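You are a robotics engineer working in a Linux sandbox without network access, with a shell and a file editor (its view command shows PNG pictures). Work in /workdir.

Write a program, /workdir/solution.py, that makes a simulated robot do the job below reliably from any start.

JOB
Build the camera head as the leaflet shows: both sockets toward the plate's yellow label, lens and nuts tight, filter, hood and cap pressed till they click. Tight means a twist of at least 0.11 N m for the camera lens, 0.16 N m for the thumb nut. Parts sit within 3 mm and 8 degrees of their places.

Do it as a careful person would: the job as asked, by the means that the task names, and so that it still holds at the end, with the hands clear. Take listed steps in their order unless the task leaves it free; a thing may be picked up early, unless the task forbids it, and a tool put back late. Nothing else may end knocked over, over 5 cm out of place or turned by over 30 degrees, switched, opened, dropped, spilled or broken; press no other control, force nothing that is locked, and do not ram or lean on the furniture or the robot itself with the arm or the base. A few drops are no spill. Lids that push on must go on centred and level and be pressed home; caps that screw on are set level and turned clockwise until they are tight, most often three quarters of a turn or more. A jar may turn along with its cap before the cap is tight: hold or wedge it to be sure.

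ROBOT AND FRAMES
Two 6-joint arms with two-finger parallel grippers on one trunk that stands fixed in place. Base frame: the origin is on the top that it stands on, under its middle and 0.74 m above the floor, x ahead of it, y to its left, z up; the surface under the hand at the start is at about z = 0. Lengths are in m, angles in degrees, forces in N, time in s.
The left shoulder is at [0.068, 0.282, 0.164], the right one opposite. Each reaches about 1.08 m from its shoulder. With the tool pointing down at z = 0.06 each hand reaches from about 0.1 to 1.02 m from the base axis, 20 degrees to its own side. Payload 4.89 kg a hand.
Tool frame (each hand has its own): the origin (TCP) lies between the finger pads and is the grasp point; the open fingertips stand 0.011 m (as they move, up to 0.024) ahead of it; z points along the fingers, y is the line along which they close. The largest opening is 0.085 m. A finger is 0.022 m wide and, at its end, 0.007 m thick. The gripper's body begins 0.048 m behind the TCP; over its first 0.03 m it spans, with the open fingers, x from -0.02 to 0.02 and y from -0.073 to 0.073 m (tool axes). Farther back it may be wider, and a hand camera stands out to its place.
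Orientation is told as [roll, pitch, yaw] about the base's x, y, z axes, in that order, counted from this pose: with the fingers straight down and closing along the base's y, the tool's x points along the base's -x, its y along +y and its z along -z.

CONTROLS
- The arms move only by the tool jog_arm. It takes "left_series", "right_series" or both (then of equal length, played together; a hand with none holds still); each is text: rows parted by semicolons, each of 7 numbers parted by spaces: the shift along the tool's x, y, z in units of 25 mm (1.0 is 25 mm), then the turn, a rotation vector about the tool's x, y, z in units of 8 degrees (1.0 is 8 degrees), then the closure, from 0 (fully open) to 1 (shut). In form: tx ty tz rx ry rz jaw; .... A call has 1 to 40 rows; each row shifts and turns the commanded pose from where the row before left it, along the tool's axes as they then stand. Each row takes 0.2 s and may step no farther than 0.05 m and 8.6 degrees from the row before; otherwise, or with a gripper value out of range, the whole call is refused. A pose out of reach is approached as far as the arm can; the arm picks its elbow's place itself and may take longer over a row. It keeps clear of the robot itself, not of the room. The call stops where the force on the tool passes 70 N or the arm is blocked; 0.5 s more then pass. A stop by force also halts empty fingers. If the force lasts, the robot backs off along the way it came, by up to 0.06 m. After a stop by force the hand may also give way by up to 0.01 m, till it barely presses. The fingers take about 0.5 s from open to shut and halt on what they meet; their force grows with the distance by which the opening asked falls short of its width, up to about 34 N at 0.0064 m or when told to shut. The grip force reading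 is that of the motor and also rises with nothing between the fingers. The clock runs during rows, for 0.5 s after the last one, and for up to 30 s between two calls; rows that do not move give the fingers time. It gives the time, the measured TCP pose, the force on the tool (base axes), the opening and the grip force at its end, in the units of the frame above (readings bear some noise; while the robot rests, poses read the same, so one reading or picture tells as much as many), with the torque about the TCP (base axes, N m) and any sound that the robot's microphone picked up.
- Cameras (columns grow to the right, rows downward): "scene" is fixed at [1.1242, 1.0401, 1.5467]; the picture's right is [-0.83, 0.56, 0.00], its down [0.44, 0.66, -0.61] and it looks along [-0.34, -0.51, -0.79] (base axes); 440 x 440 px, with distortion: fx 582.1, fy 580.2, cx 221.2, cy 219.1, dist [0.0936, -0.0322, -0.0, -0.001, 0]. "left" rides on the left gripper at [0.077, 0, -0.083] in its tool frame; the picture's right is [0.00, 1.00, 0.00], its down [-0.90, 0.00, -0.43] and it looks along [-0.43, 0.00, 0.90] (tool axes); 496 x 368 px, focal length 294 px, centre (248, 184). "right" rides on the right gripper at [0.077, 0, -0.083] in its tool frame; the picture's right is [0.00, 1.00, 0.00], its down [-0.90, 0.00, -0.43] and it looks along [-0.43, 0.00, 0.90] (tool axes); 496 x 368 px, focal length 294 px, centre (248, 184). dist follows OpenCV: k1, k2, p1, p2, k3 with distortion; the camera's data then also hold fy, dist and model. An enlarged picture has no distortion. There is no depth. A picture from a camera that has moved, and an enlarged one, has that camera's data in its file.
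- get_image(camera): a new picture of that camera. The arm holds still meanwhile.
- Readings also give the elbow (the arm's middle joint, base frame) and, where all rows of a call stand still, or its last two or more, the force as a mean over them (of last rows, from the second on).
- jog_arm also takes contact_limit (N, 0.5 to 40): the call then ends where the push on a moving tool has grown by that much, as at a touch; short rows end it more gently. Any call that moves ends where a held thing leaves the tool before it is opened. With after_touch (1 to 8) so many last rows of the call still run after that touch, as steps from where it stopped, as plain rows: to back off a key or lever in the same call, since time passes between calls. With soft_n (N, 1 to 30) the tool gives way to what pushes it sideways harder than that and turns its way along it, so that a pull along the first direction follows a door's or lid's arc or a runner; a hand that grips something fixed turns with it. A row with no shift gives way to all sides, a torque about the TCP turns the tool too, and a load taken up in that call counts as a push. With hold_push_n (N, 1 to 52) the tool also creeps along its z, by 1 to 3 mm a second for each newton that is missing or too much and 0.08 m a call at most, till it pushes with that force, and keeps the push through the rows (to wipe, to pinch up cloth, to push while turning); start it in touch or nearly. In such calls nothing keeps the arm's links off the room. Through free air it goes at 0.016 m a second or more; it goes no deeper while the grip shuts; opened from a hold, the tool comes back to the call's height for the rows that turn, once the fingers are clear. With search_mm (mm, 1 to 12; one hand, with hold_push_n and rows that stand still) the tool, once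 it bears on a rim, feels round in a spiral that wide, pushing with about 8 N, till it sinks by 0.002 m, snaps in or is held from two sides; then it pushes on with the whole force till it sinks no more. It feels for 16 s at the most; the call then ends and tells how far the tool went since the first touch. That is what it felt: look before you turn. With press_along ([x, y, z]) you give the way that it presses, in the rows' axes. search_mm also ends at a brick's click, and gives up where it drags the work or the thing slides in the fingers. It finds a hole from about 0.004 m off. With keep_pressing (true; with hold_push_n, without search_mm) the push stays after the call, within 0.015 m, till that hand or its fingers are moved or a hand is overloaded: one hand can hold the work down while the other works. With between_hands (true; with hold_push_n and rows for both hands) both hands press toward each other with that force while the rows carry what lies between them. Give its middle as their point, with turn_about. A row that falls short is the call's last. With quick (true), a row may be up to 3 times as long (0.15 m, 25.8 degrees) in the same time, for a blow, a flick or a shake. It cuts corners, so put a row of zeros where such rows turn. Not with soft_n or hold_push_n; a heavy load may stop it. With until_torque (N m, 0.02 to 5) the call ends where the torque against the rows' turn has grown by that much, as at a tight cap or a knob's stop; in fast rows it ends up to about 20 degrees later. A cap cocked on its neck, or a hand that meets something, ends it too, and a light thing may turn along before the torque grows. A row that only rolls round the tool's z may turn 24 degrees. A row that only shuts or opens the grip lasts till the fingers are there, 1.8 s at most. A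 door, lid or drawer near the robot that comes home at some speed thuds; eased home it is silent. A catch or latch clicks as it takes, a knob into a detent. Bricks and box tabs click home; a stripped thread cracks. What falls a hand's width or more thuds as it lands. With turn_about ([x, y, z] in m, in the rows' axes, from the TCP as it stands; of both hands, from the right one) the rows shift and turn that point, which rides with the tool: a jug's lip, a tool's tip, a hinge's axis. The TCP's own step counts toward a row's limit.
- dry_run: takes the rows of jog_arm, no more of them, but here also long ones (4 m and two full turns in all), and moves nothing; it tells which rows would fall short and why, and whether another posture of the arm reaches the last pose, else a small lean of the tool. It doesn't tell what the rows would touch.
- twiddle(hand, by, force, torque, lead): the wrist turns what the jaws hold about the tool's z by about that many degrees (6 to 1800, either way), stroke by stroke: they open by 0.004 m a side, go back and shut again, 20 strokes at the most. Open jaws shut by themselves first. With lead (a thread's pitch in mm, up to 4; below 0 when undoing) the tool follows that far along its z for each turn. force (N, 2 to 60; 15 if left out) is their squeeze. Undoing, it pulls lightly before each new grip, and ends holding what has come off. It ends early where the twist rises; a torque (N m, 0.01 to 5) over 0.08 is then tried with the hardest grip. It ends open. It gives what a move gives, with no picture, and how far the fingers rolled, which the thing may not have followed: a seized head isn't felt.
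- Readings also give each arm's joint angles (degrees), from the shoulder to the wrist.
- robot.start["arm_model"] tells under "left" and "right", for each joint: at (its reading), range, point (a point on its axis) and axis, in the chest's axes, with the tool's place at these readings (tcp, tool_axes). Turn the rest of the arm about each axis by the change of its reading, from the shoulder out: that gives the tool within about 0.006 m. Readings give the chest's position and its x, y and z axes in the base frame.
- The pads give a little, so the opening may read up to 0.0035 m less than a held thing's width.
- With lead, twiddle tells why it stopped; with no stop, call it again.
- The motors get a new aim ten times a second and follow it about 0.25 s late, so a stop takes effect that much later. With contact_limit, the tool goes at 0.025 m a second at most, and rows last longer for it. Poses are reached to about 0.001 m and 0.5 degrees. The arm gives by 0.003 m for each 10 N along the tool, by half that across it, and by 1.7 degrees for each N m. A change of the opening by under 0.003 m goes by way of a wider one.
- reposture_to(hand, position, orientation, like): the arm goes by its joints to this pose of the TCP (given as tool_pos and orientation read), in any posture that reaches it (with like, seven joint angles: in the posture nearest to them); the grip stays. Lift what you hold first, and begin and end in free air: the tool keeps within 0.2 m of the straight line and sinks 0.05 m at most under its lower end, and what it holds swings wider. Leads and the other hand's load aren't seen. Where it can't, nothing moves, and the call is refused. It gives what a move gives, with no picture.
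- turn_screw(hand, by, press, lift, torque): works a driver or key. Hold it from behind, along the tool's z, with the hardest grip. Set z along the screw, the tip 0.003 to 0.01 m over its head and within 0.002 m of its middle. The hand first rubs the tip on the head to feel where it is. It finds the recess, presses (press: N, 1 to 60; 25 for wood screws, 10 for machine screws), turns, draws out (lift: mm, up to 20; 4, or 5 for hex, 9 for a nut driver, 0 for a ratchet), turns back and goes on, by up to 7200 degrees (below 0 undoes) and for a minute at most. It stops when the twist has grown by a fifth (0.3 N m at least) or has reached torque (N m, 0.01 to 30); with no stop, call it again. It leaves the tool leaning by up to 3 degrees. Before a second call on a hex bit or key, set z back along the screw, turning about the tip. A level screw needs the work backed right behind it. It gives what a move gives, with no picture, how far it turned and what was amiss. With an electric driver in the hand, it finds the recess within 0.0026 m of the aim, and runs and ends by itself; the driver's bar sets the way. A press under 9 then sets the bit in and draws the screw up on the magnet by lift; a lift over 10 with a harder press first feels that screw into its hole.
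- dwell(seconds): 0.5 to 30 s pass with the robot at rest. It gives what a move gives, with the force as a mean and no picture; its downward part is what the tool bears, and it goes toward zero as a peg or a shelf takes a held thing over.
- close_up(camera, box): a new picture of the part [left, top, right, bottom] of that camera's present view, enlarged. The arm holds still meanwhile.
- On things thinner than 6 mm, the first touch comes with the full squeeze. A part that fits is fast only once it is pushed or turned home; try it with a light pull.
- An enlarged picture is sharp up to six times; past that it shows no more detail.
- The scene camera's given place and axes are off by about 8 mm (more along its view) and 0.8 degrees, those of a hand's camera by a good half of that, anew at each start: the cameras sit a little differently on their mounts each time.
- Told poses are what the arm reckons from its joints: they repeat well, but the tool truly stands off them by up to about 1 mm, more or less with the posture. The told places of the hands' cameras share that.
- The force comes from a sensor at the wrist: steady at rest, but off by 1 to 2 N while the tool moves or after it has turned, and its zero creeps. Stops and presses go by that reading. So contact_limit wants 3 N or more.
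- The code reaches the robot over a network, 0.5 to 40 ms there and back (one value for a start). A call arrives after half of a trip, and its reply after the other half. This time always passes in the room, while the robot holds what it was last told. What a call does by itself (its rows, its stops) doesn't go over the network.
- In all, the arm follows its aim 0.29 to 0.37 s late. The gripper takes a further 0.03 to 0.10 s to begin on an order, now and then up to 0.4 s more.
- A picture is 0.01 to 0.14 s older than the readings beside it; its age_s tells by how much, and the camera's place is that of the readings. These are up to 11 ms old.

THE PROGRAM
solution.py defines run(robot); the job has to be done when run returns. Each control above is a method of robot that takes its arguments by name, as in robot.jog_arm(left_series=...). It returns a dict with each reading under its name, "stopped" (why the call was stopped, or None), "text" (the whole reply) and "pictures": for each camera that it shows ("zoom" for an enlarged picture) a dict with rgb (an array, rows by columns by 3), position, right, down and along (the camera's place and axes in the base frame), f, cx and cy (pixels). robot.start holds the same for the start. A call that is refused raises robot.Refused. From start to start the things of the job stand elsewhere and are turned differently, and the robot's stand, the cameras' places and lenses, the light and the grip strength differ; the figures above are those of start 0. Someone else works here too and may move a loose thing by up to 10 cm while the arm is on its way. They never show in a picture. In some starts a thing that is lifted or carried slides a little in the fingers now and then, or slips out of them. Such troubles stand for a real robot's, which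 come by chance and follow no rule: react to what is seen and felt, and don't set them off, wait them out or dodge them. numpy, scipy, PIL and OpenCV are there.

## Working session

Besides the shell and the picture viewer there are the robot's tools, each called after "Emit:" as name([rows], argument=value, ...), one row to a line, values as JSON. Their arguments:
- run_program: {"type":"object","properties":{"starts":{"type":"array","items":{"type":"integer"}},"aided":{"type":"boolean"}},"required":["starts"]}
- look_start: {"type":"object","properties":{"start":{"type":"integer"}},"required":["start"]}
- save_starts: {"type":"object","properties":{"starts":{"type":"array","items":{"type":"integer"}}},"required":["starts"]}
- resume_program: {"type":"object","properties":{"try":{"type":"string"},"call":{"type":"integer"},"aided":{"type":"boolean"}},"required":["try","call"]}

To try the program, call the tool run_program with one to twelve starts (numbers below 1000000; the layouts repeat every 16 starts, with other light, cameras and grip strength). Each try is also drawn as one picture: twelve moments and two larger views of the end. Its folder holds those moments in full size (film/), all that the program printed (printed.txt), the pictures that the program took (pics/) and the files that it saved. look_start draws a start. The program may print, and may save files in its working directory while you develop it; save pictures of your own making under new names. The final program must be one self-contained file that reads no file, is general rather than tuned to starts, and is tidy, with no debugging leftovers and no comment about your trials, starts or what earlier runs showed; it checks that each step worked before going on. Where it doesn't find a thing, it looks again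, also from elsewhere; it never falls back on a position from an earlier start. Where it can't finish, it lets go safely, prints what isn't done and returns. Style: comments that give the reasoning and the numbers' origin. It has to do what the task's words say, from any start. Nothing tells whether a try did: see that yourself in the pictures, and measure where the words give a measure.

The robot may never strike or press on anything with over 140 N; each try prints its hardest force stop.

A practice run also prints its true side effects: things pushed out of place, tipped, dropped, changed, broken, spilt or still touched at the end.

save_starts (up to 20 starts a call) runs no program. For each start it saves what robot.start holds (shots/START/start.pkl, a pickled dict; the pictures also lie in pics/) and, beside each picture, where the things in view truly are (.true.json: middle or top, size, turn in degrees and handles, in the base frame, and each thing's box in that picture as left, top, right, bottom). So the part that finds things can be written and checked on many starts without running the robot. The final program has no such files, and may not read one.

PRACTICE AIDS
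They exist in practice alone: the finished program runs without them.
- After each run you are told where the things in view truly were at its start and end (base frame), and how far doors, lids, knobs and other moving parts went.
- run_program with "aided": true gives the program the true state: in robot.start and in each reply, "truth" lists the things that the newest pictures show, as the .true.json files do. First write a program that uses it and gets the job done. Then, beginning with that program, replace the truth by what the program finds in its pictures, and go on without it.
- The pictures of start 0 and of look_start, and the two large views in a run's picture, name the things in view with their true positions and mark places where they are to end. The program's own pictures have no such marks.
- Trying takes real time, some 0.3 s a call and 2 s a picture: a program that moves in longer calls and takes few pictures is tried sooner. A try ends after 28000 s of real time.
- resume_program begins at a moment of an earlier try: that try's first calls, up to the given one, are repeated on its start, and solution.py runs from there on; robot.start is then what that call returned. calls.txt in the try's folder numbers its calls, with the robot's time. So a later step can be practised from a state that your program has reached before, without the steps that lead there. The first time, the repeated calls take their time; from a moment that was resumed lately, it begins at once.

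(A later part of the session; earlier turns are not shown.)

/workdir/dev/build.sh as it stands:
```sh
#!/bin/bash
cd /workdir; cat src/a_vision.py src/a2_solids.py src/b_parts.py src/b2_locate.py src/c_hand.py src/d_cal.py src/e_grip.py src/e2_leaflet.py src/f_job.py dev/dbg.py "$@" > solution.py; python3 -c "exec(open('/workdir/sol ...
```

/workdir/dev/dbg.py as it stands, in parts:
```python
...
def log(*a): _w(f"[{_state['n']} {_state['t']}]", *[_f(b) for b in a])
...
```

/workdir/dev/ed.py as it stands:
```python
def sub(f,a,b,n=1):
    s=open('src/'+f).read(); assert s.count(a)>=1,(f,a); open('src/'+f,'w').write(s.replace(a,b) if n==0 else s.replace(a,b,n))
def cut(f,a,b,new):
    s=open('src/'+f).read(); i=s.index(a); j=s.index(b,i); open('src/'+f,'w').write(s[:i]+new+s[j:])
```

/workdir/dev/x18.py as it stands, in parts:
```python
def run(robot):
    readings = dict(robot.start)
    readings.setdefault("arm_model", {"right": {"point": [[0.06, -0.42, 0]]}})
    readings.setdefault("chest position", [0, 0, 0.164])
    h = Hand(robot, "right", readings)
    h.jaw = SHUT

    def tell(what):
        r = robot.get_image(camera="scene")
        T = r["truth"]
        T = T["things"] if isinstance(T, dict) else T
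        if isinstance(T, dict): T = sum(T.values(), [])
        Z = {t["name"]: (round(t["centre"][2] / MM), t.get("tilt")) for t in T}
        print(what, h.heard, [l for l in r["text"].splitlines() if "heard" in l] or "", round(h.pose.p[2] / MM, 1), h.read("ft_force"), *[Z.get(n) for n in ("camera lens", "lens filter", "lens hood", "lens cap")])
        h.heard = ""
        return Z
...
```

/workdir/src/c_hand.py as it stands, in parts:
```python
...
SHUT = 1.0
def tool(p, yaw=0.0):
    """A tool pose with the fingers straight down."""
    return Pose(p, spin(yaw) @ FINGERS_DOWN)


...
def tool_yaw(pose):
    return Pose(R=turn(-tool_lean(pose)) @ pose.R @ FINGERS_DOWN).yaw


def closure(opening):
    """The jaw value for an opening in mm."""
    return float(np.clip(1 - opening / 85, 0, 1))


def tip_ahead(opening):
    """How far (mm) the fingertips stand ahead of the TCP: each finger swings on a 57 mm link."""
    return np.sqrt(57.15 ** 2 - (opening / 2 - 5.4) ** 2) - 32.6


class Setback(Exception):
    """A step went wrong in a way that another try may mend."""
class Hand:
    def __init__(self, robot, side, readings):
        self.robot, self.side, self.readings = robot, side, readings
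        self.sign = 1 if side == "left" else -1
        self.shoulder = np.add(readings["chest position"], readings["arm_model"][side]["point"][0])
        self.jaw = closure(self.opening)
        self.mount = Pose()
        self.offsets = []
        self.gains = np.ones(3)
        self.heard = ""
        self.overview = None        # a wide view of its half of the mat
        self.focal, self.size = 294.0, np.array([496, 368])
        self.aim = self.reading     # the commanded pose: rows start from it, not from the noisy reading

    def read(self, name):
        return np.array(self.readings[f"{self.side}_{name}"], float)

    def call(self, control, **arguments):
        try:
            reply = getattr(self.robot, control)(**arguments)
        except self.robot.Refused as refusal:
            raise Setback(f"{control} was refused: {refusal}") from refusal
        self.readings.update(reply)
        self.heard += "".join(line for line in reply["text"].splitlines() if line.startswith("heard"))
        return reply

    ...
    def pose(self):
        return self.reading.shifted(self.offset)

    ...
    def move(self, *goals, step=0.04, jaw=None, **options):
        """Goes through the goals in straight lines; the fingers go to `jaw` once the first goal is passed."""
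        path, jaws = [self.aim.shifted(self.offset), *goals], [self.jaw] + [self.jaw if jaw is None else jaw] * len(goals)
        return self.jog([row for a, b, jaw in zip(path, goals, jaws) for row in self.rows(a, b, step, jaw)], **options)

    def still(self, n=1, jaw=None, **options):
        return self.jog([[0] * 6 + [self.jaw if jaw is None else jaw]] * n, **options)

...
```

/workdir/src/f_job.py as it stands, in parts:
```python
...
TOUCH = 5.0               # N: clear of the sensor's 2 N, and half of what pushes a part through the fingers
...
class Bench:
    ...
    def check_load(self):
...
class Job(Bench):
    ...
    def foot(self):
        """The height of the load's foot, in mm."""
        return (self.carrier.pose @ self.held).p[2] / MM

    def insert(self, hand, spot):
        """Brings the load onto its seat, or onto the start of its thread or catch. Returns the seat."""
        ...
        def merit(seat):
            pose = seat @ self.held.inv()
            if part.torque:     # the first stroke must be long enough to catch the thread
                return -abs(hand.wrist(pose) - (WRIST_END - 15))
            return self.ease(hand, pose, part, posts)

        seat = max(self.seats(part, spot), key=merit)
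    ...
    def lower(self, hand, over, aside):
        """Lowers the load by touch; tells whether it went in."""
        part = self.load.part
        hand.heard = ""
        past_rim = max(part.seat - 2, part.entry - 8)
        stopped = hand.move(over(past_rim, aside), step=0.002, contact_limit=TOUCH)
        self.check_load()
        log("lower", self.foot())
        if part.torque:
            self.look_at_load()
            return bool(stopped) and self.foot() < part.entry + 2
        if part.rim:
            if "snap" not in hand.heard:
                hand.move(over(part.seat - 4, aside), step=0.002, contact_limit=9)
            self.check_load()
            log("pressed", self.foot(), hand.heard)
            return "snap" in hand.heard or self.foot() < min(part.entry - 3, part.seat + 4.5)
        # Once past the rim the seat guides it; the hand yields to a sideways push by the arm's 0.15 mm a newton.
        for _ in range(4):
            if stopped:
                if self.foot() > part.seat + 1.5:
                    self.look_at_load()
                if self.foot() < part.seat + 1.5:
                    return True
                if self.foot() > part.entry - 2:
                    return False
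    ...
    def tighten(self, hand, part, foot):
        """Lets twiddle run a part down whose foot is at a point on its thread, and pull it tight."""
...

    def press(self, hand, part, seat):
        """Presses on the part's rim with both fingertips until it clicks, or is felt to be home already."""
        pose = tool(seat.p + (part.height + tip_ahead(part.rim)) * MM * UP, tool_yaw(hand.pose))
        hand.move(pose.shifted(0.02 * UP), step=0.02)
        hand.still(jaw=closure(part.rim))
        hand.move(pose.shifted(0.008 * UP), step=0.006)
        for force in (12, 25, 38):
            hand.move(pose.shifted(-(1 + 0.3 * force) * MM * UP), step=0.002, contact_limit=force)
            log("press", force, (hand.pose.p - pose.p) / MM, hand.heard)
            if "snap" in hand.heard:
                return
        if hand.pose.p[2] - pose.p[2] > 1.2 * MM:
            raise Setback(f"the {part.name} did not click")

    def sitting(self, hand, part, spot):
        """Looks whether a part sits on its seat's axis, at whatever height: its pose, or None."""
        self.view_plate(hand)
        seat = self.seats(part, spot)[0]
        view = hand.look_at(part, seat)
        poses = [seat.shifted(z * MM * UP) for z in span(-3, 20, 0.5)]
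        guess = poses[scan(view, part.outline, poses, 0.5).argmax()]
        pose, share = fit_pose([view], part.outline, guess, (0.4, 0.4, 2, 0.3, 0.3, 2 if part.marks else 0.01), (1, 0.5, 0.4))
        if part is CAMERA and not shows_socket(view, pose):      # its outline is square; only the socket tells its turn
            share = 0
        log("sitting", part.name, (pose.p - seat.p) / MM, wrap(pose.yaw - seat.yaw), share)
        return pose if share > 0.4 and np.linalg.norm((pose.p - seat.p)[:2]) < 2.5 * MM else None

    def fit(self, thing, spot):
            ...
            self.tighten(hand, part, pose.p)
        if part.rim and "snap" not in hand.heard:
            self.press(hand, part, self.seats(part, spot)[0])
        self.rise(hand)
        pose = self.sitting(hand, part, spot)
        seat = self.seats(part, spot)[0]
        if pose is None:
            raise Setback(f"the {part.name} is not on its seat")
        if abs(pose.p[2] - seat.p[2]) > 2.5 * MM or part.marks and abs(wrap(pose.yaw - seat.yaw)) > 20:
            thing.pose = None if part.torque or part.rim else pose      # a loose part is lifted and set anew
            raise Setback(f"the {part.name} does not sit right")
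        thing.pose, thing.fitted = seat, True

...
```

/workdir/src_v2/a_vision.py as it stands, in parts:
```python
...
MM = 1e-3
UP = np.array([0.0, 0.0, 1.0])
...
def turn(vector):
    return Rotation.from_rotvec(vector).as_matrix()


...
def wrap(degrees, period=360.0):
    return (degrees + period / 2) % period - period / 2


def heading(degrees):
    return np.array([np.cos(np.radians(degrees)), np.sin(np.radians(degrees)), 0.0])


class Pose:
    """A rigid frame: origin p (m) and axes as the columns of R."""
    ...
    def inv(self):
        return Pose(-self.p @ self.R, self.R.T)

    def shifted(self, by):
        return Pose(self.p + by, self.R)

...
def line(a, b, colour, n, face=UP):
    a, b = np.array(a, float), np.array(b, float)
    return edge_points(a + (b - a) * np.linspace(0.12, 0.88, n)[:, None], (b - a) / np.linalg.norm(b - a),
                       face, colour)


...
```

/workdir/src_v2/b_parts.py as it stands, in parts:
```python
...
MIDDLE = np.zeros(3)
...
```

```bash
cd /workdir && cat > dev/xh.py <<'EOF'


class X:
    def __init__(self, robot, xy, side="right"):
        readings = dict(robot.start)
        readings.setdefault("arm_model", {"right": {"point": [[0.06, -0.42, 0]]}, "left": {"point": [[0.06, 0.42, 0]]}})
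        readings.setdefault("chest position", [0, 0, 0.164])
        self.robot, self.h = robot, Hand(robot, side, readings)
        self.yaw, self.xy = tool_yaw(self.h.pose), np.array([*xy, 0])
        self.home = tool(self.xy + 0.158 * UP, self.yaw)

    def tell(self, what):
        h = self.h
        r = self.robot.get_image(camera="scene")
        T = r["truth"]
        T = T["things"] if isinstance(T, dict) else T
        if isinstance(T, dict): T = sum(T.values(), [])
        Z = {t["name"]: (round(t["centre"][2] / MM), t.get("tilt")) for t in T}
        print(what, h.heard.replace("heard: ", "*"), "".join(l for l in r["text"].splitlines() if "heard" in l), round(h.pose.p[2] / MM, 1), h.read("ft_force")[2], *[f"{z[0]}/{z[1]}" for n in ("camera lens", "lens filter", "lens hood", "lens cap") if (z := Z.get(n))])
        h.heard = ""
        return Z

    def grip(self):
        h = self.h
        h.move(self.home.shifted(0.04 * UP), step=0.02) if h.pose.p[2] > 0.165 else None
        h.still(jaw=closure(59))
        h.move(self.home, step=0.008)
        h.still(2, jaw=SHUT)

    def top(self, opening):
        return tool(self.xy + (133.5 + 12 + tip_ahead(opening)) * MM * UP, self.yaw)

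    def over(self, opening):
        h = self.h
        h.still(jaw=closure(59)) if h.pose.p[2] < 0.165 else None
        h.move(self.top(opening).shifted(0.02 * UP), step=0.02)
        h.still(jaw=closure(opening))
        h.move(self.top(opening).shifted(0.006 * UP), step=0.006)

    def push(self, opening, mm, d=(0, 0), **kw):
        self.h.move(self.top(opening).shifted(np.array([*d, -mm]) * MM), step=0.002, **kw)

    def pull(self):
        self.grip()
        self.h.move(self.home.shifted(3 * MM * UP), step=0.002)
        Z = self.tell("PULL")
        self.h.move(self.home.shifted(0.5 * MM * UP), step=0.002)
        self.h.still(jaw=closure(59))
        return Z["camera lens"][0] > 81
EOF
cat > dev/x19.py <<'EOF'


def run(robot):
    x = X(robot, (0.4802, 0.1099)); h = x.h
    h.jaw = SHUT
    x.tell("start")
    for z in (164, 163, 162, 161, 160, 159):
        h.move(tool([0.4803, 0.1098, z * MM], x.yaw), step=0.002)
        x.tell(f"z {z}")
    x.over(0)
    x.tell("over")
    for mm in (-2, 0, 1, 2, 3, 5, 8):
        x.push(0, mm)
        x.tell(f"push {mm}")
    x.over(0)
    x.tell("off")
    x.pull()
    for d in ((0, 0), (6, 0), (0, 10)):
        x.over(0)
        x.push(0, -4, d)
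        for mm in (5, 10, 15):
            x.push(0, mm, d)
            x.tell(f"push {mm} {d}")
        x.push(0, -4, d)
        x.tell("off")
    x.pull()
    h.move(x.home.shifted(0.04 * UP), step=0.01)
EOF
dev/build.sh dev/xh.py dev/x19.py
```

```text
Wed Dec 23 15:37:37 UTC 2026
```

Emit:
resume_program(try="030_start411", call=510, aided=true)

```text
start 411: the program ran to its end; ended at 1329 s after 90 calls; force stops 0; side effects: none; picture: runs/038_start411/film.png
truly, at the start (base frame, m): head plate middle [0.481, 0.109, 0.065], turned 65.0 degrees; inspection camera middle [0.478, -0.081, 0.024], turned 109.0 degrees; line laser middle [0.586, 0.244, 0.023], turned 97.0 degrees; line laser middle [0.652, 0.245, 0.023], turned 93.0 degrees; spacer tube middle [0.4, -0.225, 0.05], turned 90.0 degrees; spacer tube middle [0.4, -0.17, 0.05], turned 90.0 degrees; spacer tube middle [0.4, -0.115, 0.05], turned 90.0 degrees; ring light middle [0.416, 0.309, 0.009], turned 95.0 degrees; diffuser ring middle [0.483, 0.48, 0.005], turned 93.0 degrees; camera lens middle [0.508, -0.151, 0.023], turned 86.0 degrees; lens filter middle [0.488, -0.213, 0.008], turned 124.0 degrees; lens hood middle [0.637, -0.231, 0.016], turned 84.0 degrees; lens cap middle [0.594, -0.143, 0.006], turned 73.0 degrees; thumb nut middle [0.554, 0.292, 0.007], turned 109.0 degrees; thumb nut middle [0.615, 0.294, 0.007], turned 109.0 degrees; thumb nut middle [0.648, 0.416, 0.007], turned 107.0 degrees
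truly, at the end (base frame, m): head plate middle [0.479, 0.11, 0.065], turned 52.0 degrees; inspection camera middle [0.485, 0.105, 0.038], turned 52.0 degrees; line laser middle [0.421, 0.085, 0.037], turned -131.0 degrees; line laser middle [0.488, 0.172, 0.037], turned -64.0 degrees; spacer tube middle [0.537, 0.133, 0.055], turned 117.0 degrees; spacer tube middle [0.43, 0.148, 0.055], turned 162.0 degrees; spacer tube middle [0.47, 0.047, 0.055], turned 102.0 degrees; ring light middle [0.48, 0.109, 0.106], turned 52.0 degrees; diffuser ring middle [0.472, 0.115, 0.119], turned 52.0 degrees; camera lens middle [0.48, 0.11, 0.081], turned -129.0 degrees; lens filter middle [0.48, 0.11, 0.106], turned 151.0 degrees; lens hood middle [0.48, 0.11, 0.127], turned 120.0 degrees; lens cap middle [0.48, 0.11, 0.141], turned 120.0 degrees; thumb nut middle [0.429, 0.148, 0.131], turned 74.0 degrees; thumb nut middle [0.538, 0.133, 0.131], turned 75.0 degrees; thumb nut middle [0.471, 0.047, 0.131], turned 44.0 degrees
start   170.1 1.4 81/0 106/0 126/0 153/0
z 164   164.4 2.6 81/0 106/0 126/0 147/0
z 163   163.6 3.4 81/0 106/0 126/0 147/0
z 162   163.2 5.1 81/0 106/0 126/0 146/0
z 161   162.5 6.0 81/0 106/0 126/0 146/1
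z 160   162.1 7.2 81/0 106/0 126/0 145/1
z 159   159.1 1.9 81/0 107/1 126/1 142/4
over   175.4 1.7 81/0 106/0 126/0 141/0
push -2   171.9 2.1 81/0 106/0 126/0 141/0
push 0   170.7 3.9 81/0 106/0 126/0 141/0
push 1   170.6 6.1 81/0 106/0 126/0 141/0
push 2   170.5 8.1 81/0 106/0 126/0 141/0
push 3   170.4 10.2 81/0 106/0 126/0 141/0
push 5 *snap  169.3 12.6 81/0 106/0 126/0 140/0
push 8 *pop  168.9 16.4 81/0 106/0 125/0 139/0
off   175.8 2.5 81/0 106/0 125/0 140/0
PULL   160.6 1.0 81/0 109/1 128/1 142/1
push 5 (0, 0)   169.2 12.7 81/0 106/0 125/0 139/0
push 10 (0, 0)   168.9 22.6 81/0 106/1 125/1 139/1
push 15 (0, 0)   168.5 32.5 81/0 106/1 125/1 139/1
off   173.1 2.1 81/0 106/0 125/0 140/0
push 5 (6, 0)   169.1 12.2 81/0 106/0 125/1 139/1
push 10 (6, 0) *pop  168.6 22.4 81/0 106/0 125/0 139/1
push 15 (6, 0)   168.3 32.2 81/0 106/1 125/1 139/1
off *snap  172.5 2.4 81/0 106/0 125/0 140/0
push 5 (0, 10) *pop  168.8 12.5 81/0 106/0 125/0 139/0
push 10 (0, 10)   168.4 23.0 81/0 106/0 125/1 139/1
push 15 (0, 10)   168.2 32.7 81/0 106/0 125/1 139/1
off *snap  172.3 1.8 81/0 106/0 125/0 140/0
PULL   159.9 1.6 81/0 106/0 128/1 142/1
```

```bash
cd /workdir && grep -h "sitting filter" runs/025_start301/log.txt runs/030_start411/log.txt | cut -c1-80; echo; for f in runs/02[5-9]_*/log.txt runs/030_*/log.txt; do grep -h "sitting filter" $f | tail -1 | cut -c1-80; done; sed -n '/^\[12[3-9] /,/^\[13[0-3] /p' runs/030_start414/log.txt | head -14 | cut -c1-190
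cat > dev/x20.py <<'EOF'


def run(robot):
    x = X(robot, (0, 0)); h = x.h
    h.jaw = SHUT
    xy = h.pose.p * [1, 1, 0]
    h.still(jaw=closure(47))

    def at(opening, mm, d=(0, 0)):
        return tool(xy + np.array([*d, 114 + tip_ahead(opening) - mm]) * MM, x.yaw)

    def series(opening, d, depths):
        h.move(at(opening, -15, d), step=0.02)
        h.still(jaw=closure(opening))
        h.move(at(opening, -2, d), step=0.006)
        h.still(2)
        F0, T0 = h.read("ft_force"), h.read("torque")
        out = []
        for mm in depths:
            h.heard = ""
            h.move(at(opening, mm, d), step=0.002)
            F, T = h.read("ft_force") - F0, h.read("torque") - T0
            out.append(f"{F[2]:.0f}N/{(at(opening, 0).p[2] - h.pose.p[2]) / MM:.1f}/{np.hypot(*T[:2]):.2f}/{np.hypot(*F[:2]):.1f}{h.heard.replace('heard: ', '*')}")
            if "pop" in h.heard:
                break
        h.heard = ""
        h.move(at(opening, -3, d), step=0.002)
        print(opening, d, *out, "| off", h.heard)

    for _ in range(2):
        series(24, (0, 0), (2, 4, 6, 8, 10, 13, 16))
    for d in ((12, 0), (0, 12), (-12, 0)):
        series(0, d, (1, 2, 3, 4, 6, 8, 10, 13))
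    series(24, (0, 0), (2, 4, 6, 8, 10, 13, 16))
    h.move(at(24, -30), step=0.02)
EOF
dev/build.sh dev/xh.py dev/x20.py
```

```text
[168 404.0] sitting filter [0.42, 0.39, 0.46] 0.00 0.90
[120 276.3] sitting filter [-0.44, -0.18, 0.43] -0.00 0.81

[168 404.0] sitting filter [0.42, 0.39, 0.46] 0.00 0.90
[299 894.4] sitting filter [0.04, 0.07, 0.76] 0.00 0.84
[237 692.7] sitting filter [-0.28, 0.29, 0.59] 0.00 0.80
[110 234.5] sitting filter [0.15, 0.41, 0.3] 0.00 0.86
[125 295.5] sitting filter [0.1, 0.08, 0.3] -0.00 0.85
[154 389.8] sitting filter [0.03, 0.46, 0.45] 0.00 0.87
[162 414.5] sitting filter [-0.11, 0.14, 0.3] 0.00 0.86
[169 449.0] sitting filter [-0.01, 0.06, 0.41] -0.00 0.90
[128 307.0] sitting filter [-0.16, -0.1, 0.17] -0.00 0.88
[185 478.8] sitting filter [0.6, 0.34, 0.58] -0.00 0.89
[115 264.4] sitting filter [-0.17, 0.07, 0.63] 0.00 0.91
[125 293.2] sitting filter [0.08, 0.6, 0.61] 0.00 0.87
[138 320.9] sitting filter [0.18, 0.32, 0.53] -0.00 0.85
[116 270.4] sitting filter [0.31, 0.26, 0.63] -0.00 0.92
[182 513.1] sitting filter [-0.35, 0.21, 0.39] 0.00 0.89
[120 276.3] sitting filter [-0.44, -0.18, 0.43] -0.00 0.81
[136 313.1] sitting filter [0.31, 0.1, 0.44] -0.00 0.86
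[134 332.6] sitting filter [0.46, 0.39, 0.34] -0.00 0.88
[123 318.4] gripped <[478.9, -227.4, -0.1] r[-0.0, 0.0, 0.0]> 0.82
[123 318.4] insert filter <[512.0, 96.4, 98.0] r[0.0, 0.0, 31.6]> yaw 81.65 merit -0.01 clear 12.42
    (124 323.0) r jog p=[512.3, 97.5, 177.3] o=[-0.1, 0.2, 81.5] F=[1.2, -0.3, -1.3] w=38.1  
[125 323.0] watch <[510.5, 97.0, -0.0] r[0.0, 0.0, -13.2]> 0.63
    (126 324.1) r jog p=[512.2, 96.9, 147.9] o=[-0.2, -0.1, 82.0] F=[1.1, -0.8, -0.7] w=38.1  
[127 324.1] hold filter same 0.55 [-0.0, 0.21, 0.08, 0.04, 0.1, 0.0] moved 0.44 [0.23, 0.22, 0.49, -0.01, -9.47, 0.0]
    (128 325.8) r jog p=[512.4, 97.1, 134.8] o=[-0.2, -0.1, 81.5] F=[0.6, 0.0, -0.9] w=38.1  
    (129 328.4) r jog{'contact_limit': 5.0} p=[512.3, 97.2, 124.3] o=[0.0, -0.1, 81.4] F=[0.7, 0.7, 1.3] w=38.1 heard: snap | stopped in row 7 (right hand): the force on the tool changed by 
[129 328.4] lower 98.16
[129 328.4] pressed 98.16 heard: snap
    (130 329.4) r jog p=[512.3, 97.2, 124.2] o=[0.0, -0.1, 81.4] F=[0.4, 0.2, 0.1] w=47.1  
    (131 330.9) r jog p=[511.9, 97.1, 199.9] o=[0.0, -0.2, 81.4] F=[0.3, 0.0, -0.5] w=47.1  
    (132 332.6) r jog p=[571.1, 82.0, 219.9] o=[0.0, -0.1, 76.8] F=[0.4, 0.2, -0.6] w=85.2  
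[133 332.6] plate <[512.0, 96.2, -0.0] r[-0.0, -0.0, -13.3]> 0.85
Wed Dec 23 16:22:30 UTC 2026
```

Emit:
resume_program(try="030_start414", call=129, aided=true)

```text
start 414: the program ran to its end; ended at 419 s after 77 calls; force stops 0; side effects: none; picture: runs/039_start414/film.png
truly, at the start (base frame, m): head plate middle [0.512, 0.097, 0.065], turned 81.0 degrees; inspection camera middle [0.484, -0.042, 0.024], turned 99.0 degrees; line laser middle [0.57, 0.227, 0.023], turned 114.0 degrees; line laser middle [0.516, 0.238, 0.023], turned 60.0 degrees; spacer tube middle [0.4, -0.225, 0.05], turned 90.0 degrees; spacer tube middle [0.4, -0.17, 0.05], turned 90.0 degrees; spacer tube middle [0.4, -0.115, 0.05], turned 90.0 degrees; ring light middle [0.413, 0.318, 0.009], turned 91.0 degrees; diffuser ring middle [0.41, 0.508, 0.005], turned 108.0 degrees; camera lens middle [0.493, -0.128, 0.023], turned 101.0 degrees; lens filter middle [0.477, -0.227, 0.008], turned 91.0 degrees; lens hood middle [0.632, -0.233, 0.016], turned 115.0 degrees; lens cap middle [0.604, -0.127, 0.006], turned 71.0 degrees; thumb nut middle [0.539, 0.4, 0.007], turned 60.0 degrees; thumb nut middle [0.65, 0.322, 0.007], turned 93.0 degrees; thumb nut middle [0.587, 0.35, 0.007], turned 91.0 degrees
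truly, at the end (base frame, m): head plate middle [0.512, 0.097, 0.065], turned 77.0 degrees; inspection camera middle [0.52, 0.096, 0.038], turned 77.0 degrees; line laser middle [0.57, 0.227, 0.023], turned 114.0 degrees; line laser middle [0.516, 0.238, 0.023], turned 60.0 degrees; spacer tube middle [0.4, -0.225, 0.05], turned 90.0 degrees; spacer tube middle [0.4, -0.17, 0.05], turned 90.0 degrees; spacer tube middle [0.4, -0.115, 0.05], turned 90.0 degrees; ring light middle [0.413, 0.318, 0.009], turned 91.0 degrees; diffuser ring middle [0.41, 0.508, 0.005], turned 108.0 degrees; camera lens middle [0.513, 0.097, 0.081], turned -132.0 degrees; lens filter middle [0.513, 0.097, 0.106], turned 123.0 degrees; lens hood middle [0.632, -0.233, 0.016], turned 115.0 degrees; lens cap middle [0.604, -0.127, 0.006], turned 71.0 degrees; thumb nut middle [0.539, 0.4, 0.007], turned 60.0 degrees; thumb nut middle [0.65, 0.322, 0.007], turned 93.0 degrees; thumb nut middle [0.587, 0.35, 0.007], turned 91.0 degrees
24 (0, 0) 4N/-0.0/0.11/0.1 8N/0.1/0.17/1.2 13N/0.2/0.20/2.1 14N/0.3/0.24/2.9 19N/0.2/0.31/3.6 25N/0.3/0.34/2.4 30N/0.5/0.35/4.0 | off 
24 (0, 0) 4N/-0.1/0.07/0.7 9N/-0.0/0.05/2.0 11N/-0.0/0.12/2.4 15N/0.1/0.13/3.3 20N/0.4/0.14/4.6 26N/0.5/0.20/3.4 30N/0.6/0.25/4.6 | off 
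0 (12, 0) 1N/0.2/0.04/0.2 3N/0.3/0.04/0.5 5N/0.3/0.04/1.1 7N/0.4/0.02/1.6 11N/0.5/0.04/2.3 15N/0.2/0.03/3.5 19N/0.3/0.14/3.4 26N/0.4/0.06/3.0 | off 
0 (0, 12) 0N/-0.2/0.02/0.2 2N/0.1/0.04/0.1 5N/0.2/0.02/0.9 7N/0.3/0.01/1.3 10N/0.3/0.02/2.1 14N/0.5/0.10/2.5 17N/0.6/0.04/2.4 22N/0.7/0.13/3.2 | off 
0 (-12, 0) -0N/-0.2/0.07/0.5 2N/-0.0/0.04/0.3 4N/-0.0/0.06/0.7 4N/-0.0/0.07/0.6 9N/0.1/0.11/1.8 13N/0.2/0.19/2.5 17N/0.2/0.19/3.9 23N/0.3/0.22/3.5 | off 
24 (0, 0) 2N/-0.3/0.02/0.3 4N/-0.3/0.06/1.6 9N/-0.2/0.09/1.6 13N/-0.1/0.04/2.3 17N/-0.0/0.05/1.9 22N/0.1/0.07/2.4 29N/0.3/0.12/3.8 | off
```

```bash
cd /workdir && cat > dev/x19.py <<'EOF'


def run(robot):
    x = X(robot, (0.4800, 0.1100)); h = x.h
    h.jaw = SHUT
    h.move(tool([0.4803, 0.1098, 159 * MM], x.yaw), step=0.002)
    x.tell("down")

    def series(opening, depths, gain):
        x.over(opening)
        x.push(opening, -3.5)
        h.still(3)
        F0, T0 = h.read("ft_force"), h.read("torque")
        d = np.zeros(2)
        print("series", opening, gain)
        for mm in depths:
            h.heard = ""
            x.push(opening, mm, d)
            F, T = h.read("ft_force") - F0, h.read("torque") - T0
            arm = h.pose.p - (x.xy + 0.1 * UP)
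            M = T + np.cross(arm, F)
            print(f" {mm} z={h.pose.p[2] / MM:.1f} xy={((h.pose.p - x.xy)[:2] / MM).round(1)} F={F.round(1)} M={M[:2].round(2)} {h.heard}")
            d = d + gain * F[:2]
            if "pop" in h.heard:
                break
        h.heard = ""
        x.push(opening, -4, d)
        x.tell("off")

    series(24, (0, 2, 3, 4, 5, 6, 7, 8, 9, 11, 13), 0.3)
    series(24, (0, 3, 5, 7, 9, 11, 13), 0)
    x.over(24)
    x.pull()
    h.move(x.home.shifted(0.04 * UP), step=0.01)
EOF
dev/build.sh dev/xh.py dev/x19.py
```

```text
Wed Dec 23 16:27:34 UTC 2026
```

Emit:
resume_program(try="030_start411", call=510, aided=true)

```text
start 411: the program ran to its end; ended at 1304 s after 47 calls; force stops 0; side effects: none; picture: runs/040_start411/film.png
truly, at the start (base frame, m): head plate middle [0.481, 0.109, 0.065], turned 65.0 degrees; inspection camera middle [0.478, -0.081, 0.024], turned 109.0 degrees; line laser middle [0.586, 0.244, 0.023], turned 97.0 degrees; line laser middle [0.652, 0.245, 0.023], turned 93.0 degrees; spacer tube middle [0.4, -0.225, 0.05], turned 90.0 degrees; spacer tube middle [0.4, -0.17, 0.05], turned 90.0 degrees; spacer tube middle [0.4, -0.115, 0.05], turned 90.0 degrees; ring light middle [0.416, 0.309, 0.009], turned 95.0 degrees; diffuser ring middle [0.483, 0.48, 0.005], turned 93.0 degrees; camera lens middle [0.508, -0.151, 0.023], turned 86.0 degrees; lens filter middle [0.488, -0.213, 0.008], turned 124.0 degrees; lens hood middle [0.637, -0.231, 0.016], turned 84.0 degrees; lens cap middle [0.594, -0.143, 0.006], turned 73.0 degrees; thumb nut middle [0.554, 0.292, 0.007], turned 109.0 degrees; thumb nut middle [0.615, 0.294, 0.007], turned 109.0 degrees; thumb nut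 middle [0.648, 0.416, 0.007], turned 107.0 degrees
truly, at the end (base frame, m): head plate middle [0.479, 0.109, 0.065], turned 52.0 degrees; inspection camera middle [0.485, 0.105, 0.038], turned 53.0 degrees; line laser middle [0.421, 0.085, 0.037], turned -131.0 degrees; line laser middle [0.488, 0.172, 0.037], turned -64.0 degrees; spacer tube middle [0.537, 0.133, 0.055], turned 117.0 degrees; spacer tube middle [0.43, 0.148, 0.055], turned 162.0 degrees; spacer tube middle [0.47, 0.047, 0.055], turned 102.0 degrees; ring light middle [0.48, 0.109, 0.106], turned 52.0 degrees; diffuser ring middle [0.471, 0.115, 0.119], turned 52.0 degrees; camera lens middle [0.479, 0.109, 0.081], turned -128.0 degrees; lens filter middle [0.479, 0.109, 0.106], turned 151.0 degrees; lens hood middle [0.479, 0.109, 0.126], turned 121.0 degrees; lens cap middle [0.479, 0.109, 0.14], turned 124.0 degrees; thumb nut middle [0.429, 0.148, 0.131], turned 74.0 degrees; thumb nut middle [0.537, 0.133, 0.131], turned 75.0 degrees; thumb nut middle [0.471, 0.047, 0.131], turned 44.0 degrees
down   161.9 7.4 81/0 106/0 126/0 145/2
series 24 0.3
 0 z=170.9 xy=[ 0.  -0.4] F=[0.1 0.4 3. ] M=[-0.12  0.04] 
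 2 z=170.7 xy=[0. 0.] F=[-0.1 -0.6  6.2] M=[-0.06  0.04] 
 3 z=170.6 xy=[0.3 0.1] F=[-0.3 -0.1  7.8] M=[-0.12  0.06] 
 4 z=170.5 xy=[ 0.1 -0.1] F=[ 0.3  0.4 10. ] M=[-0.08  0.05] 
 5 z=169.4 xy=[ 0.3 -0.1] F=[-0.4 -1.1 10.3] M=[0.01 0.05] heard: snap
 6 z=169.3 xy=[ 0.1 -0.3] F=[ 0.1  0.2 11.9] M=[-0.11  0.05] 
 7 z=169.2 xy=[0.4 0. ] F=[-1.3 -1.5 13.5] M=[ 0.06 -0.05] 
 8 z=169.2 xy=[ 0.2 -0.2] F=[-0.5 -0.7 15.3] M=[-0.    0.01] 
 9 z=169.1 xy=[ 0.2 -0.2] F=[-0.7 -1.5 17.3] M=[ 0.15 -0.01] 
 11 z=169.0 xy=[-0.1 -0.4] F=[-0.6  0.  19. ] M=[-0.03 -0.1 ] 
 13 z=168.9 xy=[-0.2 -0.4] F=[-0.1 -0.4 23.3] M=[-0.    0.06] 
off   174.0 1.7 81/0 106/0 126/0 140/0
series 24 0
 0 z=170.1 xy=[-0.2  0.8] F=[0.6 0.  0.9] M=[-0.01  0.12] 
 3 z=169.6 xy=[-0.3  0.8] F=[-0.2 -0.4  6.7] M=[ 0.02 -0.02] 
 5 z=169.4 xy=[-0.5  0.8] F=[ 0.8  0.1 10.4] M=[-0.01  0.16] 
 7 z=169.3 xy=[-0.3  0.9] F=[ 0.1 -0.4 14.3] M=[-0.01  0.12] 
 9 z=169.2 xy=[-0.3  0.9] F=[-0.6 -0.2 16.1] M=[-0.05  0.  ] 
 11 z=169.2 xy=[-0.2  1. ] F=[-0.9 -0.6 20.4] M=[-0.05  0.01] 
 13 z=169.1 xy=[-0.1  1.1] F=[-0.9 -1.1 24.5] M=[-0.07  0.13] 
off   173.5 1.9 81/0 106/0 126/0 140/0
PULL   160.0 -0.8 83/0 109/0 128/0 142/0
```

```bash
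cd /workdir && cat > dev/x19.py <<'EOF'


def run(robot):
    x = X(robot, (0.4798, 0.1099)); h = x.h
    h.jaw = SHUT
    h.move(tool([0.4803, 0.1098, 161 * MM], x.yaw), step=0.002)
    x.tell("down")
    x.over(0)
    corner = np.array([11, 7, tip_ahead(0)]) * MM
    R = tool(MIDDLE, x.yaw).R @ turn(np.radians([5, -5, 0]))
    print("low corner", [(R @ (corner * [a, b, 1]))[2].round(4) for a in (1, -1) for b in (1, -1)])

    def at(mm, d):
        return Pose(x.xy + np.array([*d, 145.5 - mm]) * MM - R @ corner, R)

    def series(d, depths):
        h.move(at(-5, d), step=0.006)
        h.still(3)
        F0, T0 = h.read("ft_force"), h.read("torque")
        out = []
        for mm in depths:
            h.heard = ""
            h.move(at(mm, d), step=0.002)
            F, T = h.read("ft_force") - F0, h.read("torque") - T0
            M = T + np.cross(h.pose.p - (x.xy + 0.1 * UP), F)
            out.append(f"{F[2]:.0f}N({np.hypot(*F[:2]):.1f},{np.hypot(*M[:2]):.2f}){h.heard.replace('heard: ', '*')}")
            if "pop" in h.heard:
                break
        popped, h.heard = "pop" in h.heard, ""
        h.move(at(-5, d), step=0.002)
        print(d, *out, "| off", h.heard)
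        return popped

    series((0, 0), (0, 2, 3, 4, 5, 6, 8, 11, 14))
    for r in (4, 8, 12, 16):
        if any(series(tuple(r * np.array(u)), (3, 5, 7)) for u in ((1, 0), (0, 1), (-1, 0), (0, -1))):
            break
    h.move(x.top(0).shifted(0.02 * UP), step=0.02)
    x.pull()
    h.move(x.home.shifted(0.04 * UP), step=0.01)
EOF
dev/build.sh dev/xh.py dev/x19.py
```

```text
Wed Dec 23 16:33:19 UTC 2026
```

Emit:
resume_program(try="030_start411", call=510, aided=true)

```text
start 411: the program ran to its end; ended at 1292 s after 32 calls; force stops 0; side effects: none; picture: runs/041_start411/film.png
truly, at the start (base frame, m): head plate middle [0.481, 0.109, 0.065], turned 65.0 degrees; inspection camera middle [0.478, -0.081, 0.024], turned 109.0 degrees; line laser middle [0.586, 0.244, 0.023], turned 97.0 degrees; line laser middle [0.652, 0.245, 0.023], turned 93.0 degrees; spacer tube middle [0.4, -0.225, 0.05], turned 90.0 degrees; spacer tube middle [0.4, -0.17, 0.05], turned 90.0 degrees; spacer tube middle [0.4, -0.115, 0.05], turned 90.0 degrees; ring light middle [0.416, 0.309, 0.009], turned 95.0 degrees; diffuser ring middle [0.483, 0.48, 0.005], turned 93.0 degrees; camera lens middle [0.508, -0.151, 0.023], turned 86.0 degrees; lens filter middle [0.488, -0.213, 0.008], turned 124.0 degrees; lens hood middle [0.637, -0.231, 0.016], turned 84.0 degrees; lens cap middle [0.594, -0.143, 0.006], turned 73.0 degrees; thumb nut middle [0.554, 0.292, 0.007], turned 109.0 degrees; thumb nut middle [0.615, 0.294, 0.007], turned 109.0 degrees; thumb nut middle [0.648, 0.416, 0.007], turned 107.0 degrees
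truly, at the end (base frame, m): head plate middle [0.479, 0.109, 0.065], turned 52.0 degrees; inspection camera middle [0.485, 0.105, 0.038], turned 53.0 degrees; line laser middle [0.421, 0.085, 0.037], turned -131.0 degrees; line laser middle [0.488, 0.172, 0.037], turned -64.0 degrees; spacer tube middle [0.537, 0.133, 0.055], turned 117.0 degrees; spacer tube middle [0.43, 0.148, 0.055], turned 162.0 degrees; spacer tube middle [0.47, 0.047, 0.055], turned 102.0 degrees; ring light middle [0.48, 0.108, 0.106], turned 52.0 degrees; diffuser ring middle [0.471, 0.115, 0.119], turned 52.0 degrees; camera lens middle [0.479, 0.109, 0.081], turned -128.0 degrees; lens filter middle [0.479, 0.109, 0.106], turned 152.0 degrees; lens hood middle [0.48, 0.109, 0.125], turned 121.0 degrees; lens cap middle [0.48, 0.109, 0.14], turned 123.0 degrees; thumb nut middle [0.429, 0.148, 0.131], turned 74.0 degrees; thumb nut middle [0.537, 0.133, 0.131], turned 75.0 degrees; thumb nut middle [0.471, 0.047, 0.131], turned 44.0 degrees
down   163.4 5.9 81/0 106/0 126/0 146/0
low corner [np.float64(-0.0257), np.float64(-0.0245), np.float64(-0.0238), np.float64(-0.0225)]
(0, 0) 1N(0.8,0.05) 5N(0.5,0.03) 6N(0.4,0.08) 7N(0.3,0.04) 8N(1.5,0.10) 9N(0.6,0.12) 14N(1.2,0.04)*snap 18N(0.7,0.06)*pop, pop | off 
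(np.int64(4), np.int64(0)) 4N(0.6,0.19)*snap 7N(0.4,0.04)*pop | off heard: snap
PULL *snap  160.2 1.2 81/0 106/0 127/0 141/0
```

```bash
cd /workdir && cat > dev/x19.py <<'EOF'


def run(robot):
    x = X(robot, (0.4800, 0.1099)); h = x.h
    h.jaw = SHUT
    x.over(24)
    x.push(24, 2)
    x.tell("pressed")
    x.grip()
    x.tell("gripped")
    def go(what, d, dz, yaw=0, tip=(0, 0)):
        about = Pose(x.xy + 0.1 * UP)
        h.move((about @ Pose(R=turn(np.radians([*tip, yaw]))) @ about.inv() @ x.home).shifted(np.array([*d, dz]) * MM), step=0.002)
        h.still(2)
        if h.heard:
            x.tell(what)
    for dz in (0.2, 0.4, 0.6, 0.8, 1.0, 1.2, 0.9, 0.6, 0.3, 0, -0.5, -1):
        go(f"dz {dz}", (0, 0), dz)
    x.tell("after dz")
    for yaw in (15, 30, -30, 0):
        go(f"yaw {yaw}", (0, 0), -1, yaw)
    x.tell("after yaw")
    for a in range(0, 360, 60):
        go(f"aside {a}", 0.7 * heading(a)[:2], -1)
    x.tell("after aside")
    for a in range(0, 360, 60):
        go(f"tip {a}", (0, 0), -1, 0, 0.8 * heading(a)[:2])
    go("back", (0, 0), 0)
    x.tell("after tip")
    x.pull()
    h.move(x.home.shifted(0.04 * UP), step=0.01)
EOF
dev/build.sh dev/xh.py dev/x19.py
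```

```text
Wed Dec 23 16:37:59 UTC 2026
```

Emit:
resume_program(try="030_start411", call=512, aided=true)

```text
start 411: the program ran to its end; ended at 1335 s after 81 calls; force stops 0; side effects: none; picture: runs/042_start411/film.png
truly, at the start (base frame, m): head plate middle [0.481, 0.109, 0.065], turned 65.0 degrees; inspection camera middle [0.478, -0.081, 0.024], turned 109.0 degrees; line laser middle [0.586, 0.244, 0.023], turned 97.0 degrees; line laser middle [0.652, 0.245, 0.023], turned 93.0 degrees; spacer tube middle [0.4, -0.225, 0.05], turned 90.0 degrees; spacer tube middle [0.4, -0.17, 0.05], turned 90.0 degrees; spacer tube middle [0.4, -0.115, 0.05], turned 90.0 degrees; ring light middle [0.416, 0.309, 0.009], turned 95.0 degrees; diffuser ring middle [0.483, 0.48, 0.005], turned 93.0 degrees; camera lens middle [0.508, -0.151, 0.023], turned 86.0 degrees; lens filter middle [0.488, -0.213, 0.008], turned 124.0 degrees; lens hood middle [0.637, -0.231, 0.016], turned 84.0 degrees; lens cap middle [0.594, -0.143, 0.006], turned 73.0 degrees; thumb nut middle [0.554, 0.292, 0.007], turned 109.0 degrees; thumb nut middle [0.615, 0.294, 0.007], turned 109.0 degrees; thumb nut middle [0.648, 0.416, 0.007], turned 107.0 degrees
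truly, at the end (base frame, m): head plate middle [0.479, 0.109, 0.065], turned 52.0 degrees; inspection camera middle [0.485, 0.105, 0.038], turned 52.0 degrees; line laser middle [0.421, 0.085, 0.037], turned -131.0 degrees; line laser middle [0.488, 0.172, 0.037], turned -64.0 degrees; spacer tube middle [0.537, 0.133, 0.055], turned 117.0 degrees; spacer tube middle [0.43, 0.148, 0.055], turned 162.0 degrees; spacer tube middle [0.47, 0.047, 0.055], turned 102.0 degrees; ring light middle [0.48, 0.108, 0.106], turned 52.0 degrees; diffuser ring middle [0.471, 0.115, 0.119], turned 52.0 degrees; camera lens middle [0.479, 0.109, 0.081], turned -129.0 degrees; lens filter middle [0.48, 0.109, 0.106], turned 151.0 degrees; lens hood middle [0.48, 0.109, 0.125], turned 120.0 degrees; lens cap middle [0.48, 0.109, 0.14], turned 125.0 degrees; thumb nut middle [0.429, 0.148, 0.131], turned 74.0 degrees; thumb nut middle [0.537, 0.133, 0.131], turned 75.0 degrees; thumb nut middle [0.471, 0.047, 0.131], turned 44.0 degrees
pressed   169.4 4.7 81/0 106/0 125/0 140/0
gripped   158.1 -0.2 81/0 106/0 125/0 140/0
after dz   158.2 2.2 81/0 106/0 125/0 140/0
after yaw   158.2 3.2 81/0 106/0 125/0 140/0
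after aside   158.0 3.5 81/0 106/0 125/0 140/0
after tip   158.2 0.8 81/0 106/0 125/0 140/0
PULL   160.4 -0.8 81/0 108/0 127/0 141/0
```

```bash
cd /workdir && cp -r src src_v3 && cat dev/ed.py && python3 - <<'EOF'
import sys; sys.path.insert(0,'dev')
from ed import *
sub('src/c_hand.py', '''        self.heard = ""
''', '''        self.catches = 0            # heard to take, less those heard to let go
''')
sub('src/c_hand.py', '''        self.heard += "".join(line for line in reply["text"].splitlines() if line.startswith("heard"))
''', '''        heard = "".join(line for line in reply["text"].splitlines() if line.startswith("heard"))
        self.catches += heard.count("snap") - heard.count("pop")
''')
sub('src/f_job.py', '''        hand.heard = ""
        past_rim =''', '''        past_rim =''')
sub('src/f_job.py', '''        if part.rim:
            if "snap" not in hand.heard:
                hand.move(over(part.seat - 4, aside), step=0.002, contact_limit=9)
            self.check_load()
            log("pressed", self.foot(), hand.heard)
            return "snap" in hand.heard or self.foot() < min(part.entry - 3, part.seat + 4.5)
''', '''        if part.rim:      # a harder push through the grip would pry at the catches below; press() does the rest
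            return self.clicked() or self.foot() < part.entry - 2
''')
s=open('src/f_job.py').read()
a=s.index('    def press(self'); b=s.index('    def sitting(')
s=s[:a]+'''    def clicked(self):
        """Whether this step's catch has taken, and those under it still hold."""
        return self.left.catches + self.right.catches > sum(t.fitted for t in self.things if t.part.rim)

    def press(self, hand, part, seat):
        """Presses on the part's rim with both fingertips until it clicks.

        The stiffest catch, the cap's, takes about 11 N, and the weaker ones under it may let go from
        15 N on. So the force grows in small steps, set by depth: arm and head give 0.5 mm a newton.
        """
        pose = tool(seat.p + (part.height + tip_ahead(part.rim)) * MM * UP, tool_yaw(hand.pose))
        hand.move(pose.shifted(0.02 * UP), step=0.02)
        hand.still(jaw=closure(part.rim))
        hand.move(pose.shifted(0.008 * UP), step=0.006)
        for force in (6, 10, 12, 14, 16, 20, 26):
            hand.move(pose.shifted((1 - 0.5 * force) * MM * UP), step=0.002, contact_limit=force + TOUCH)
            log("press", force, (hand.pose.p - pose.p) / MM, self.clicked())
            hand.move(pose.shifted(0.004 * UP), step=0.003)      # held off centre, a catch takes only when let go
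            if self.clicked():
                break

'''+s[b:]
open('src/f_job.py','w').write(s)
sub('src/f_job.py', '''            hand.heard = ""
        if part.torque:
            self.tighten(hand, part, pose.p)
        if part.rim and "snap" not in hand.heard:
''', '''        if part.torque:
            self.tighten(hand, part, pose.p)
        if part.rim and not self.clicked():
''')
sub('src/f_job.py', '''        if abs(pose.p[2] - seat.p[2]) > 2.5 * MM or part.marks and abs(wrap(pose.yaw - seat.yaw)) > 20:
''', '''        if part.rim and not self.clicked():
            thing.pose = pose
            raise Setback(f"the {part.name} did not click, or a catch under it has let go")
        if abs(pose.p[2] - seat.p[2]) > 2.5 * MM or part.marks and abs(wrap(pose.yaw - seat.yaw)) > 20:
''')
EOF
grep -n "heard" src/*.py; sed -n '/def fit(self, thing/,/def clear_hands/p' src/f_job.py; cat src/a_vision.py | head -60
```

```text
def sub(f,a,b,n=1):
    s=open('src/'+f).read(); assert s.count(a)>=1,(f,a); open('src/'+f,'w').write(s.replace(a,b) if n==0 else s.replace(a,b,n))
def cut(f,a,b,new):
    s=open('src/'+f).read(); i=s.index(a); j=s.index(b,i); open('src/'+f,'w').write(s[:i]+new+s[j:])
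src/c_hand.py:55:        self.heard = ""
src/c_hand.py:69:        self.heard += "".join(line for line in reply["text"].splitlines() if line.startswith("heard"))
src/f_job.py:551:        hand.heard = ""
src/f_job.py:560:            if "snap" not in hand.heard:
src/f_job.py:563:            log("pressed", self.foot(), hand.heard)
src/f_job.py:564:            return "snap" in hand.heard or self.foot() < min(part.entry - 3, part.seat + 4.5)
src/f_job.py:614:            log("press", force, (hand.pose.p - pose.p) / MM, hand.heard)
src/f_job.py:615:            if "snap" in hand.heard:
src/f_job.py:652:            hand.heard = ""
src/f_job.py:655:        if part.rim and "snap" not in hand.heard:
    def fit(self, thing, spot):
        """One try at a step; it takes the thing up from wherever the last try left it."""
        part, hand, pose = thing.part, self.surveyor or self.right, None
        if thing.pose and not self.takes(part, thing.pose):      # a leaning grip must first bring it nearer
            thing.lose(thing.pose.p)
        if thing.pose is None and thing.seen is not None and np.linalg.norm((thing.seen - self.plate.pose(spot))[:2]) < 0.06:
            pose = self.sitting(hand, part, spot)
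        if pose is None:
            if thing.pose is None:
                self.stand_up(thing)
            hand = self.fetch(thing, spot)
            pose = self.insert(hand, spot)
            if part.torque:
                self.start_thread(hand, pose)
                pose = pose.shifted((min(self.foot(), part.entry - 1) - part.seat) * MM * UP)
            self.let_go()
        elif part.torque or part.rim:
            grip = max(grips(part), key=lambda grip: self.ease(hand, pose @ grip, part, self.posts_round(spot)))
            self.travel(hand, (pose @ grip).shifted(0.04 * UP), jaw=closure(part.width + GAP))
            hand.heard = ""
        if part.torque:
            self.tighten(hand, part, pose.p)
        if part.rim and "snap" not in hand.heard:
            self.press(hand, part, self.seats(part, spot)[0])
        self.rise(hand)
        pose = self.sitting(hand, part, spot)
        seat = self.seats(part, spot)[0]
        if pose is None:
            raise Setback(f"the {part.name} is not on its seat")
        if abs(pose.p[2] - seat.p[2]) > 2.5 * MM or part.marks and abs(wrap(pose.yaw - seat.yaw)) > 20:
            thing.pose = None if part.torque or part.rim else pose      # a loose part is lifted and set anew
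            raise Setback(f"the {part.name} does not sit right")
        thing.pose, thing.fitted = seat, True

    def clear_hands(self):
from dataclasses import dataclass
from functools import cache

import cv2
import numpy as np
from scipy.ndimage import gaussian_filter1d
from scipy.optimize import least_squares
from scipy.spatial.transform import Rotation

MM = 1e-3
UP = np.array([0.0, 0.0, 1.0])


# ---------------------------------------------------------------- poses

def turn(vector):
    return Rotation.from_rotvec(vector).as_matrix()


def spin(degrees):
    return turn(UP * np.radians(degrees))


def wrap(degrees, period=360.0):
    return (degrees + period / 2) % period - period / 2


def heading(degrees):
    return np.array([np.cos(np.radians(degrees)), np.sin(np.radians(degrees)), 0.0])


class Pose:
    """A rigid frame: origin p (m) and axes as the columns of R."""

    def __init__(self, p=(0, 0, 0), R=np.eye(3)):
        self.p, self.R = np.array(p, float), np.array(R, float)

    def __matmul__(self, other):
        return Pose(self(other.p), self.R @ other.R)

    def __call__(self, points):
        return np.asarray(points, float) @ self.R.T + self.p

    def inv(self):
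        return Pose(-self.p @ self.R, self.R.T)

    def shifted(self, by):
        return Pose(self.p + by, self.R)

    def nudged(self, x):
        """Shifted by x[:3] and turned about its own origin by x[3:6], both in the outer axes."""
        return Pose(self.p + x[:3], turn(x[3:6]) @ self.R)

    @property
    def yaw(self):
        return np.degrees(np.arctan2(self.R[1, 0], self.R[0, 0]))

    @property
    def tilt(self):
        return np.degrees(np.arccos(np.clip(self.R[2, 2], -1, 1)))Traceback (most recent call last):
  File "<stdin>", line 3, in <module>
  File "/workdir/dev/ed.py", line 2, in sub
    s=open('src/'+f).read(); assert s.count(a)>=1,(f,a); open('src/'+f,'w').write(s.replace(a,b) if n==0 else s.replace(a,b,n))
      ~~~~^^^^^^^^^^
FileNotFoundError: [Errno 2] No such file or directory: 'src/src/c_hand.py'
```

```bash
cd /workdir && python3 - <<'EOF'
import sys; sys.path.insert(0,'dev')
from ed import *
sub('c_hand.py', '''        self.heard = ""
''', '''        self.catches = 0            # heard to take, less those heard to let go
''')
sub('c_hand.py', '''        self.heard += "".join(line for line in reply["text"].splitlines() if line.startswith("heard"))
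''', '''        heard = "".join(line for line in reply["text"].splitlines() if line.startswith("heard"))
        self.catches += heard.count("snap") - heard.count("pop")
''')
sub('f_job.py', '''        hand.heard = ""
        past_rim =''', '''        past_rim =''')
sub('f_job.py', '''        if part.rim:
            if "snap" not in hand.heard:
                hand.move(over(part.seat - 4, aside), step=0.002, contact_limit=9)
            self.check_load()
            log("pressed", self.foot(), hand.heard)
            return "snap" in hand.heard or self.foot() < min(part.entry - 3, part.seat + 4.5)
''', '''        if part.rim:      # a harder push through the grip would pry at the catches below; press() does the rest
            return self.clicked() or self.foot() < part.entry - 2
''')
cut('f_job.py', '    def press(self', '    def sitting(', '''    def clicked(self):
        """Whether this step's catch has taken, and those under it still hold."""
        return self.left.catches + self.right.catches > sum(t.fitted for t in self.things if t.part.rim)

    def press(self, hand, part, seat):
        """Presses on the part's rim with both fingertips until it clicks.

        The stiffest catch, the cap's, takes about 11 N, and the weaker ones under it may let go from
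        15 N on. So the force grows in small steps, set by depth: arm and head give 0.5 mm a newton.
        """
        pose = tool(seat.p + (part.height + tip_ahead(part.rim)) * MM * UP, tool_yaw(hand.pose))
        hand.move(pose.shifted(0.02 * UP), step=0.02)
        hand.still(jaw=closure(part.rim))
        hand.move(pose.shifted(0.008 * UP), step=0.006)
        for force in (6, 10, 12, 14, 16, 20, 26):
            hand.move(pose.shifted((1 - 0.5 * force) * MM * UP), step=0.002, contact_limit=force + TOUCH)
            log("press", force, (hand.pose.p - pose.p) / MM, self.clicked())
            hand.move(pose.shifted(0.004 * UP), step=0.003)      # held off centre, a catch takes only when let go
            if self.clicked():
                break

''')
sub('f_job.py', '''            hand.heard = ""
        if part.torque:
            self.tighten(hand, part, pose.p)
        if part.rim and "snap" not in hand.heard:
''', '''        if part.torque:
            self.tighten(hand, part, pose.p)
        if part.rim and not self.clicked():
''')
sub('f_job.py', '''        if abs(pose.p[2] - seat.p[2]) > 2.5 * MM or part.marks and abs(wrap(pose.yaw - seat.yaw)) > 20:
''', '''        if part.rim and not self.clicked():
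            thing.pose = pose
            raise Setback(f"the {part.name} did not click, or a catch under it has let go")
        if abs(pose.p[2] - seat.p[2]) > 2.5 * MM or part.marks and abs(wrap(pose.yaw - seat.yaw)) > 20:
''')
EOF
grep -n "heard" src/*.py; grep -h -o "heard: [a-z, ]*" runs/0[23]*/log.txt | sort | uniq -c | sort -rn; nproc; dev/build.sh
```

```text
src/c_hand.py:55:        self.catches = 0            # heard to take, less those heard to let go
src/c_hand.py:69:        heard = "".join(line for line in reply["text"].splitlines() if line.startswith("heard"))
src/c_hand.py:70:        self.catches += heard.count("snap") - heard.count("pop")
    143 heard: thud 
     64 heard: snap 
     51 heard: snap
      9 heard: pop 
      6 heard: thud, thud 
      1 heard: thud, thud, thud, thud 
      1 heard: snap, pop 
      1 heard: snap, pop
      1 heard: pop, snap 
      1 heard: pop, snap
2
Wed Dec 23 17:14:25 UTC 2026
```

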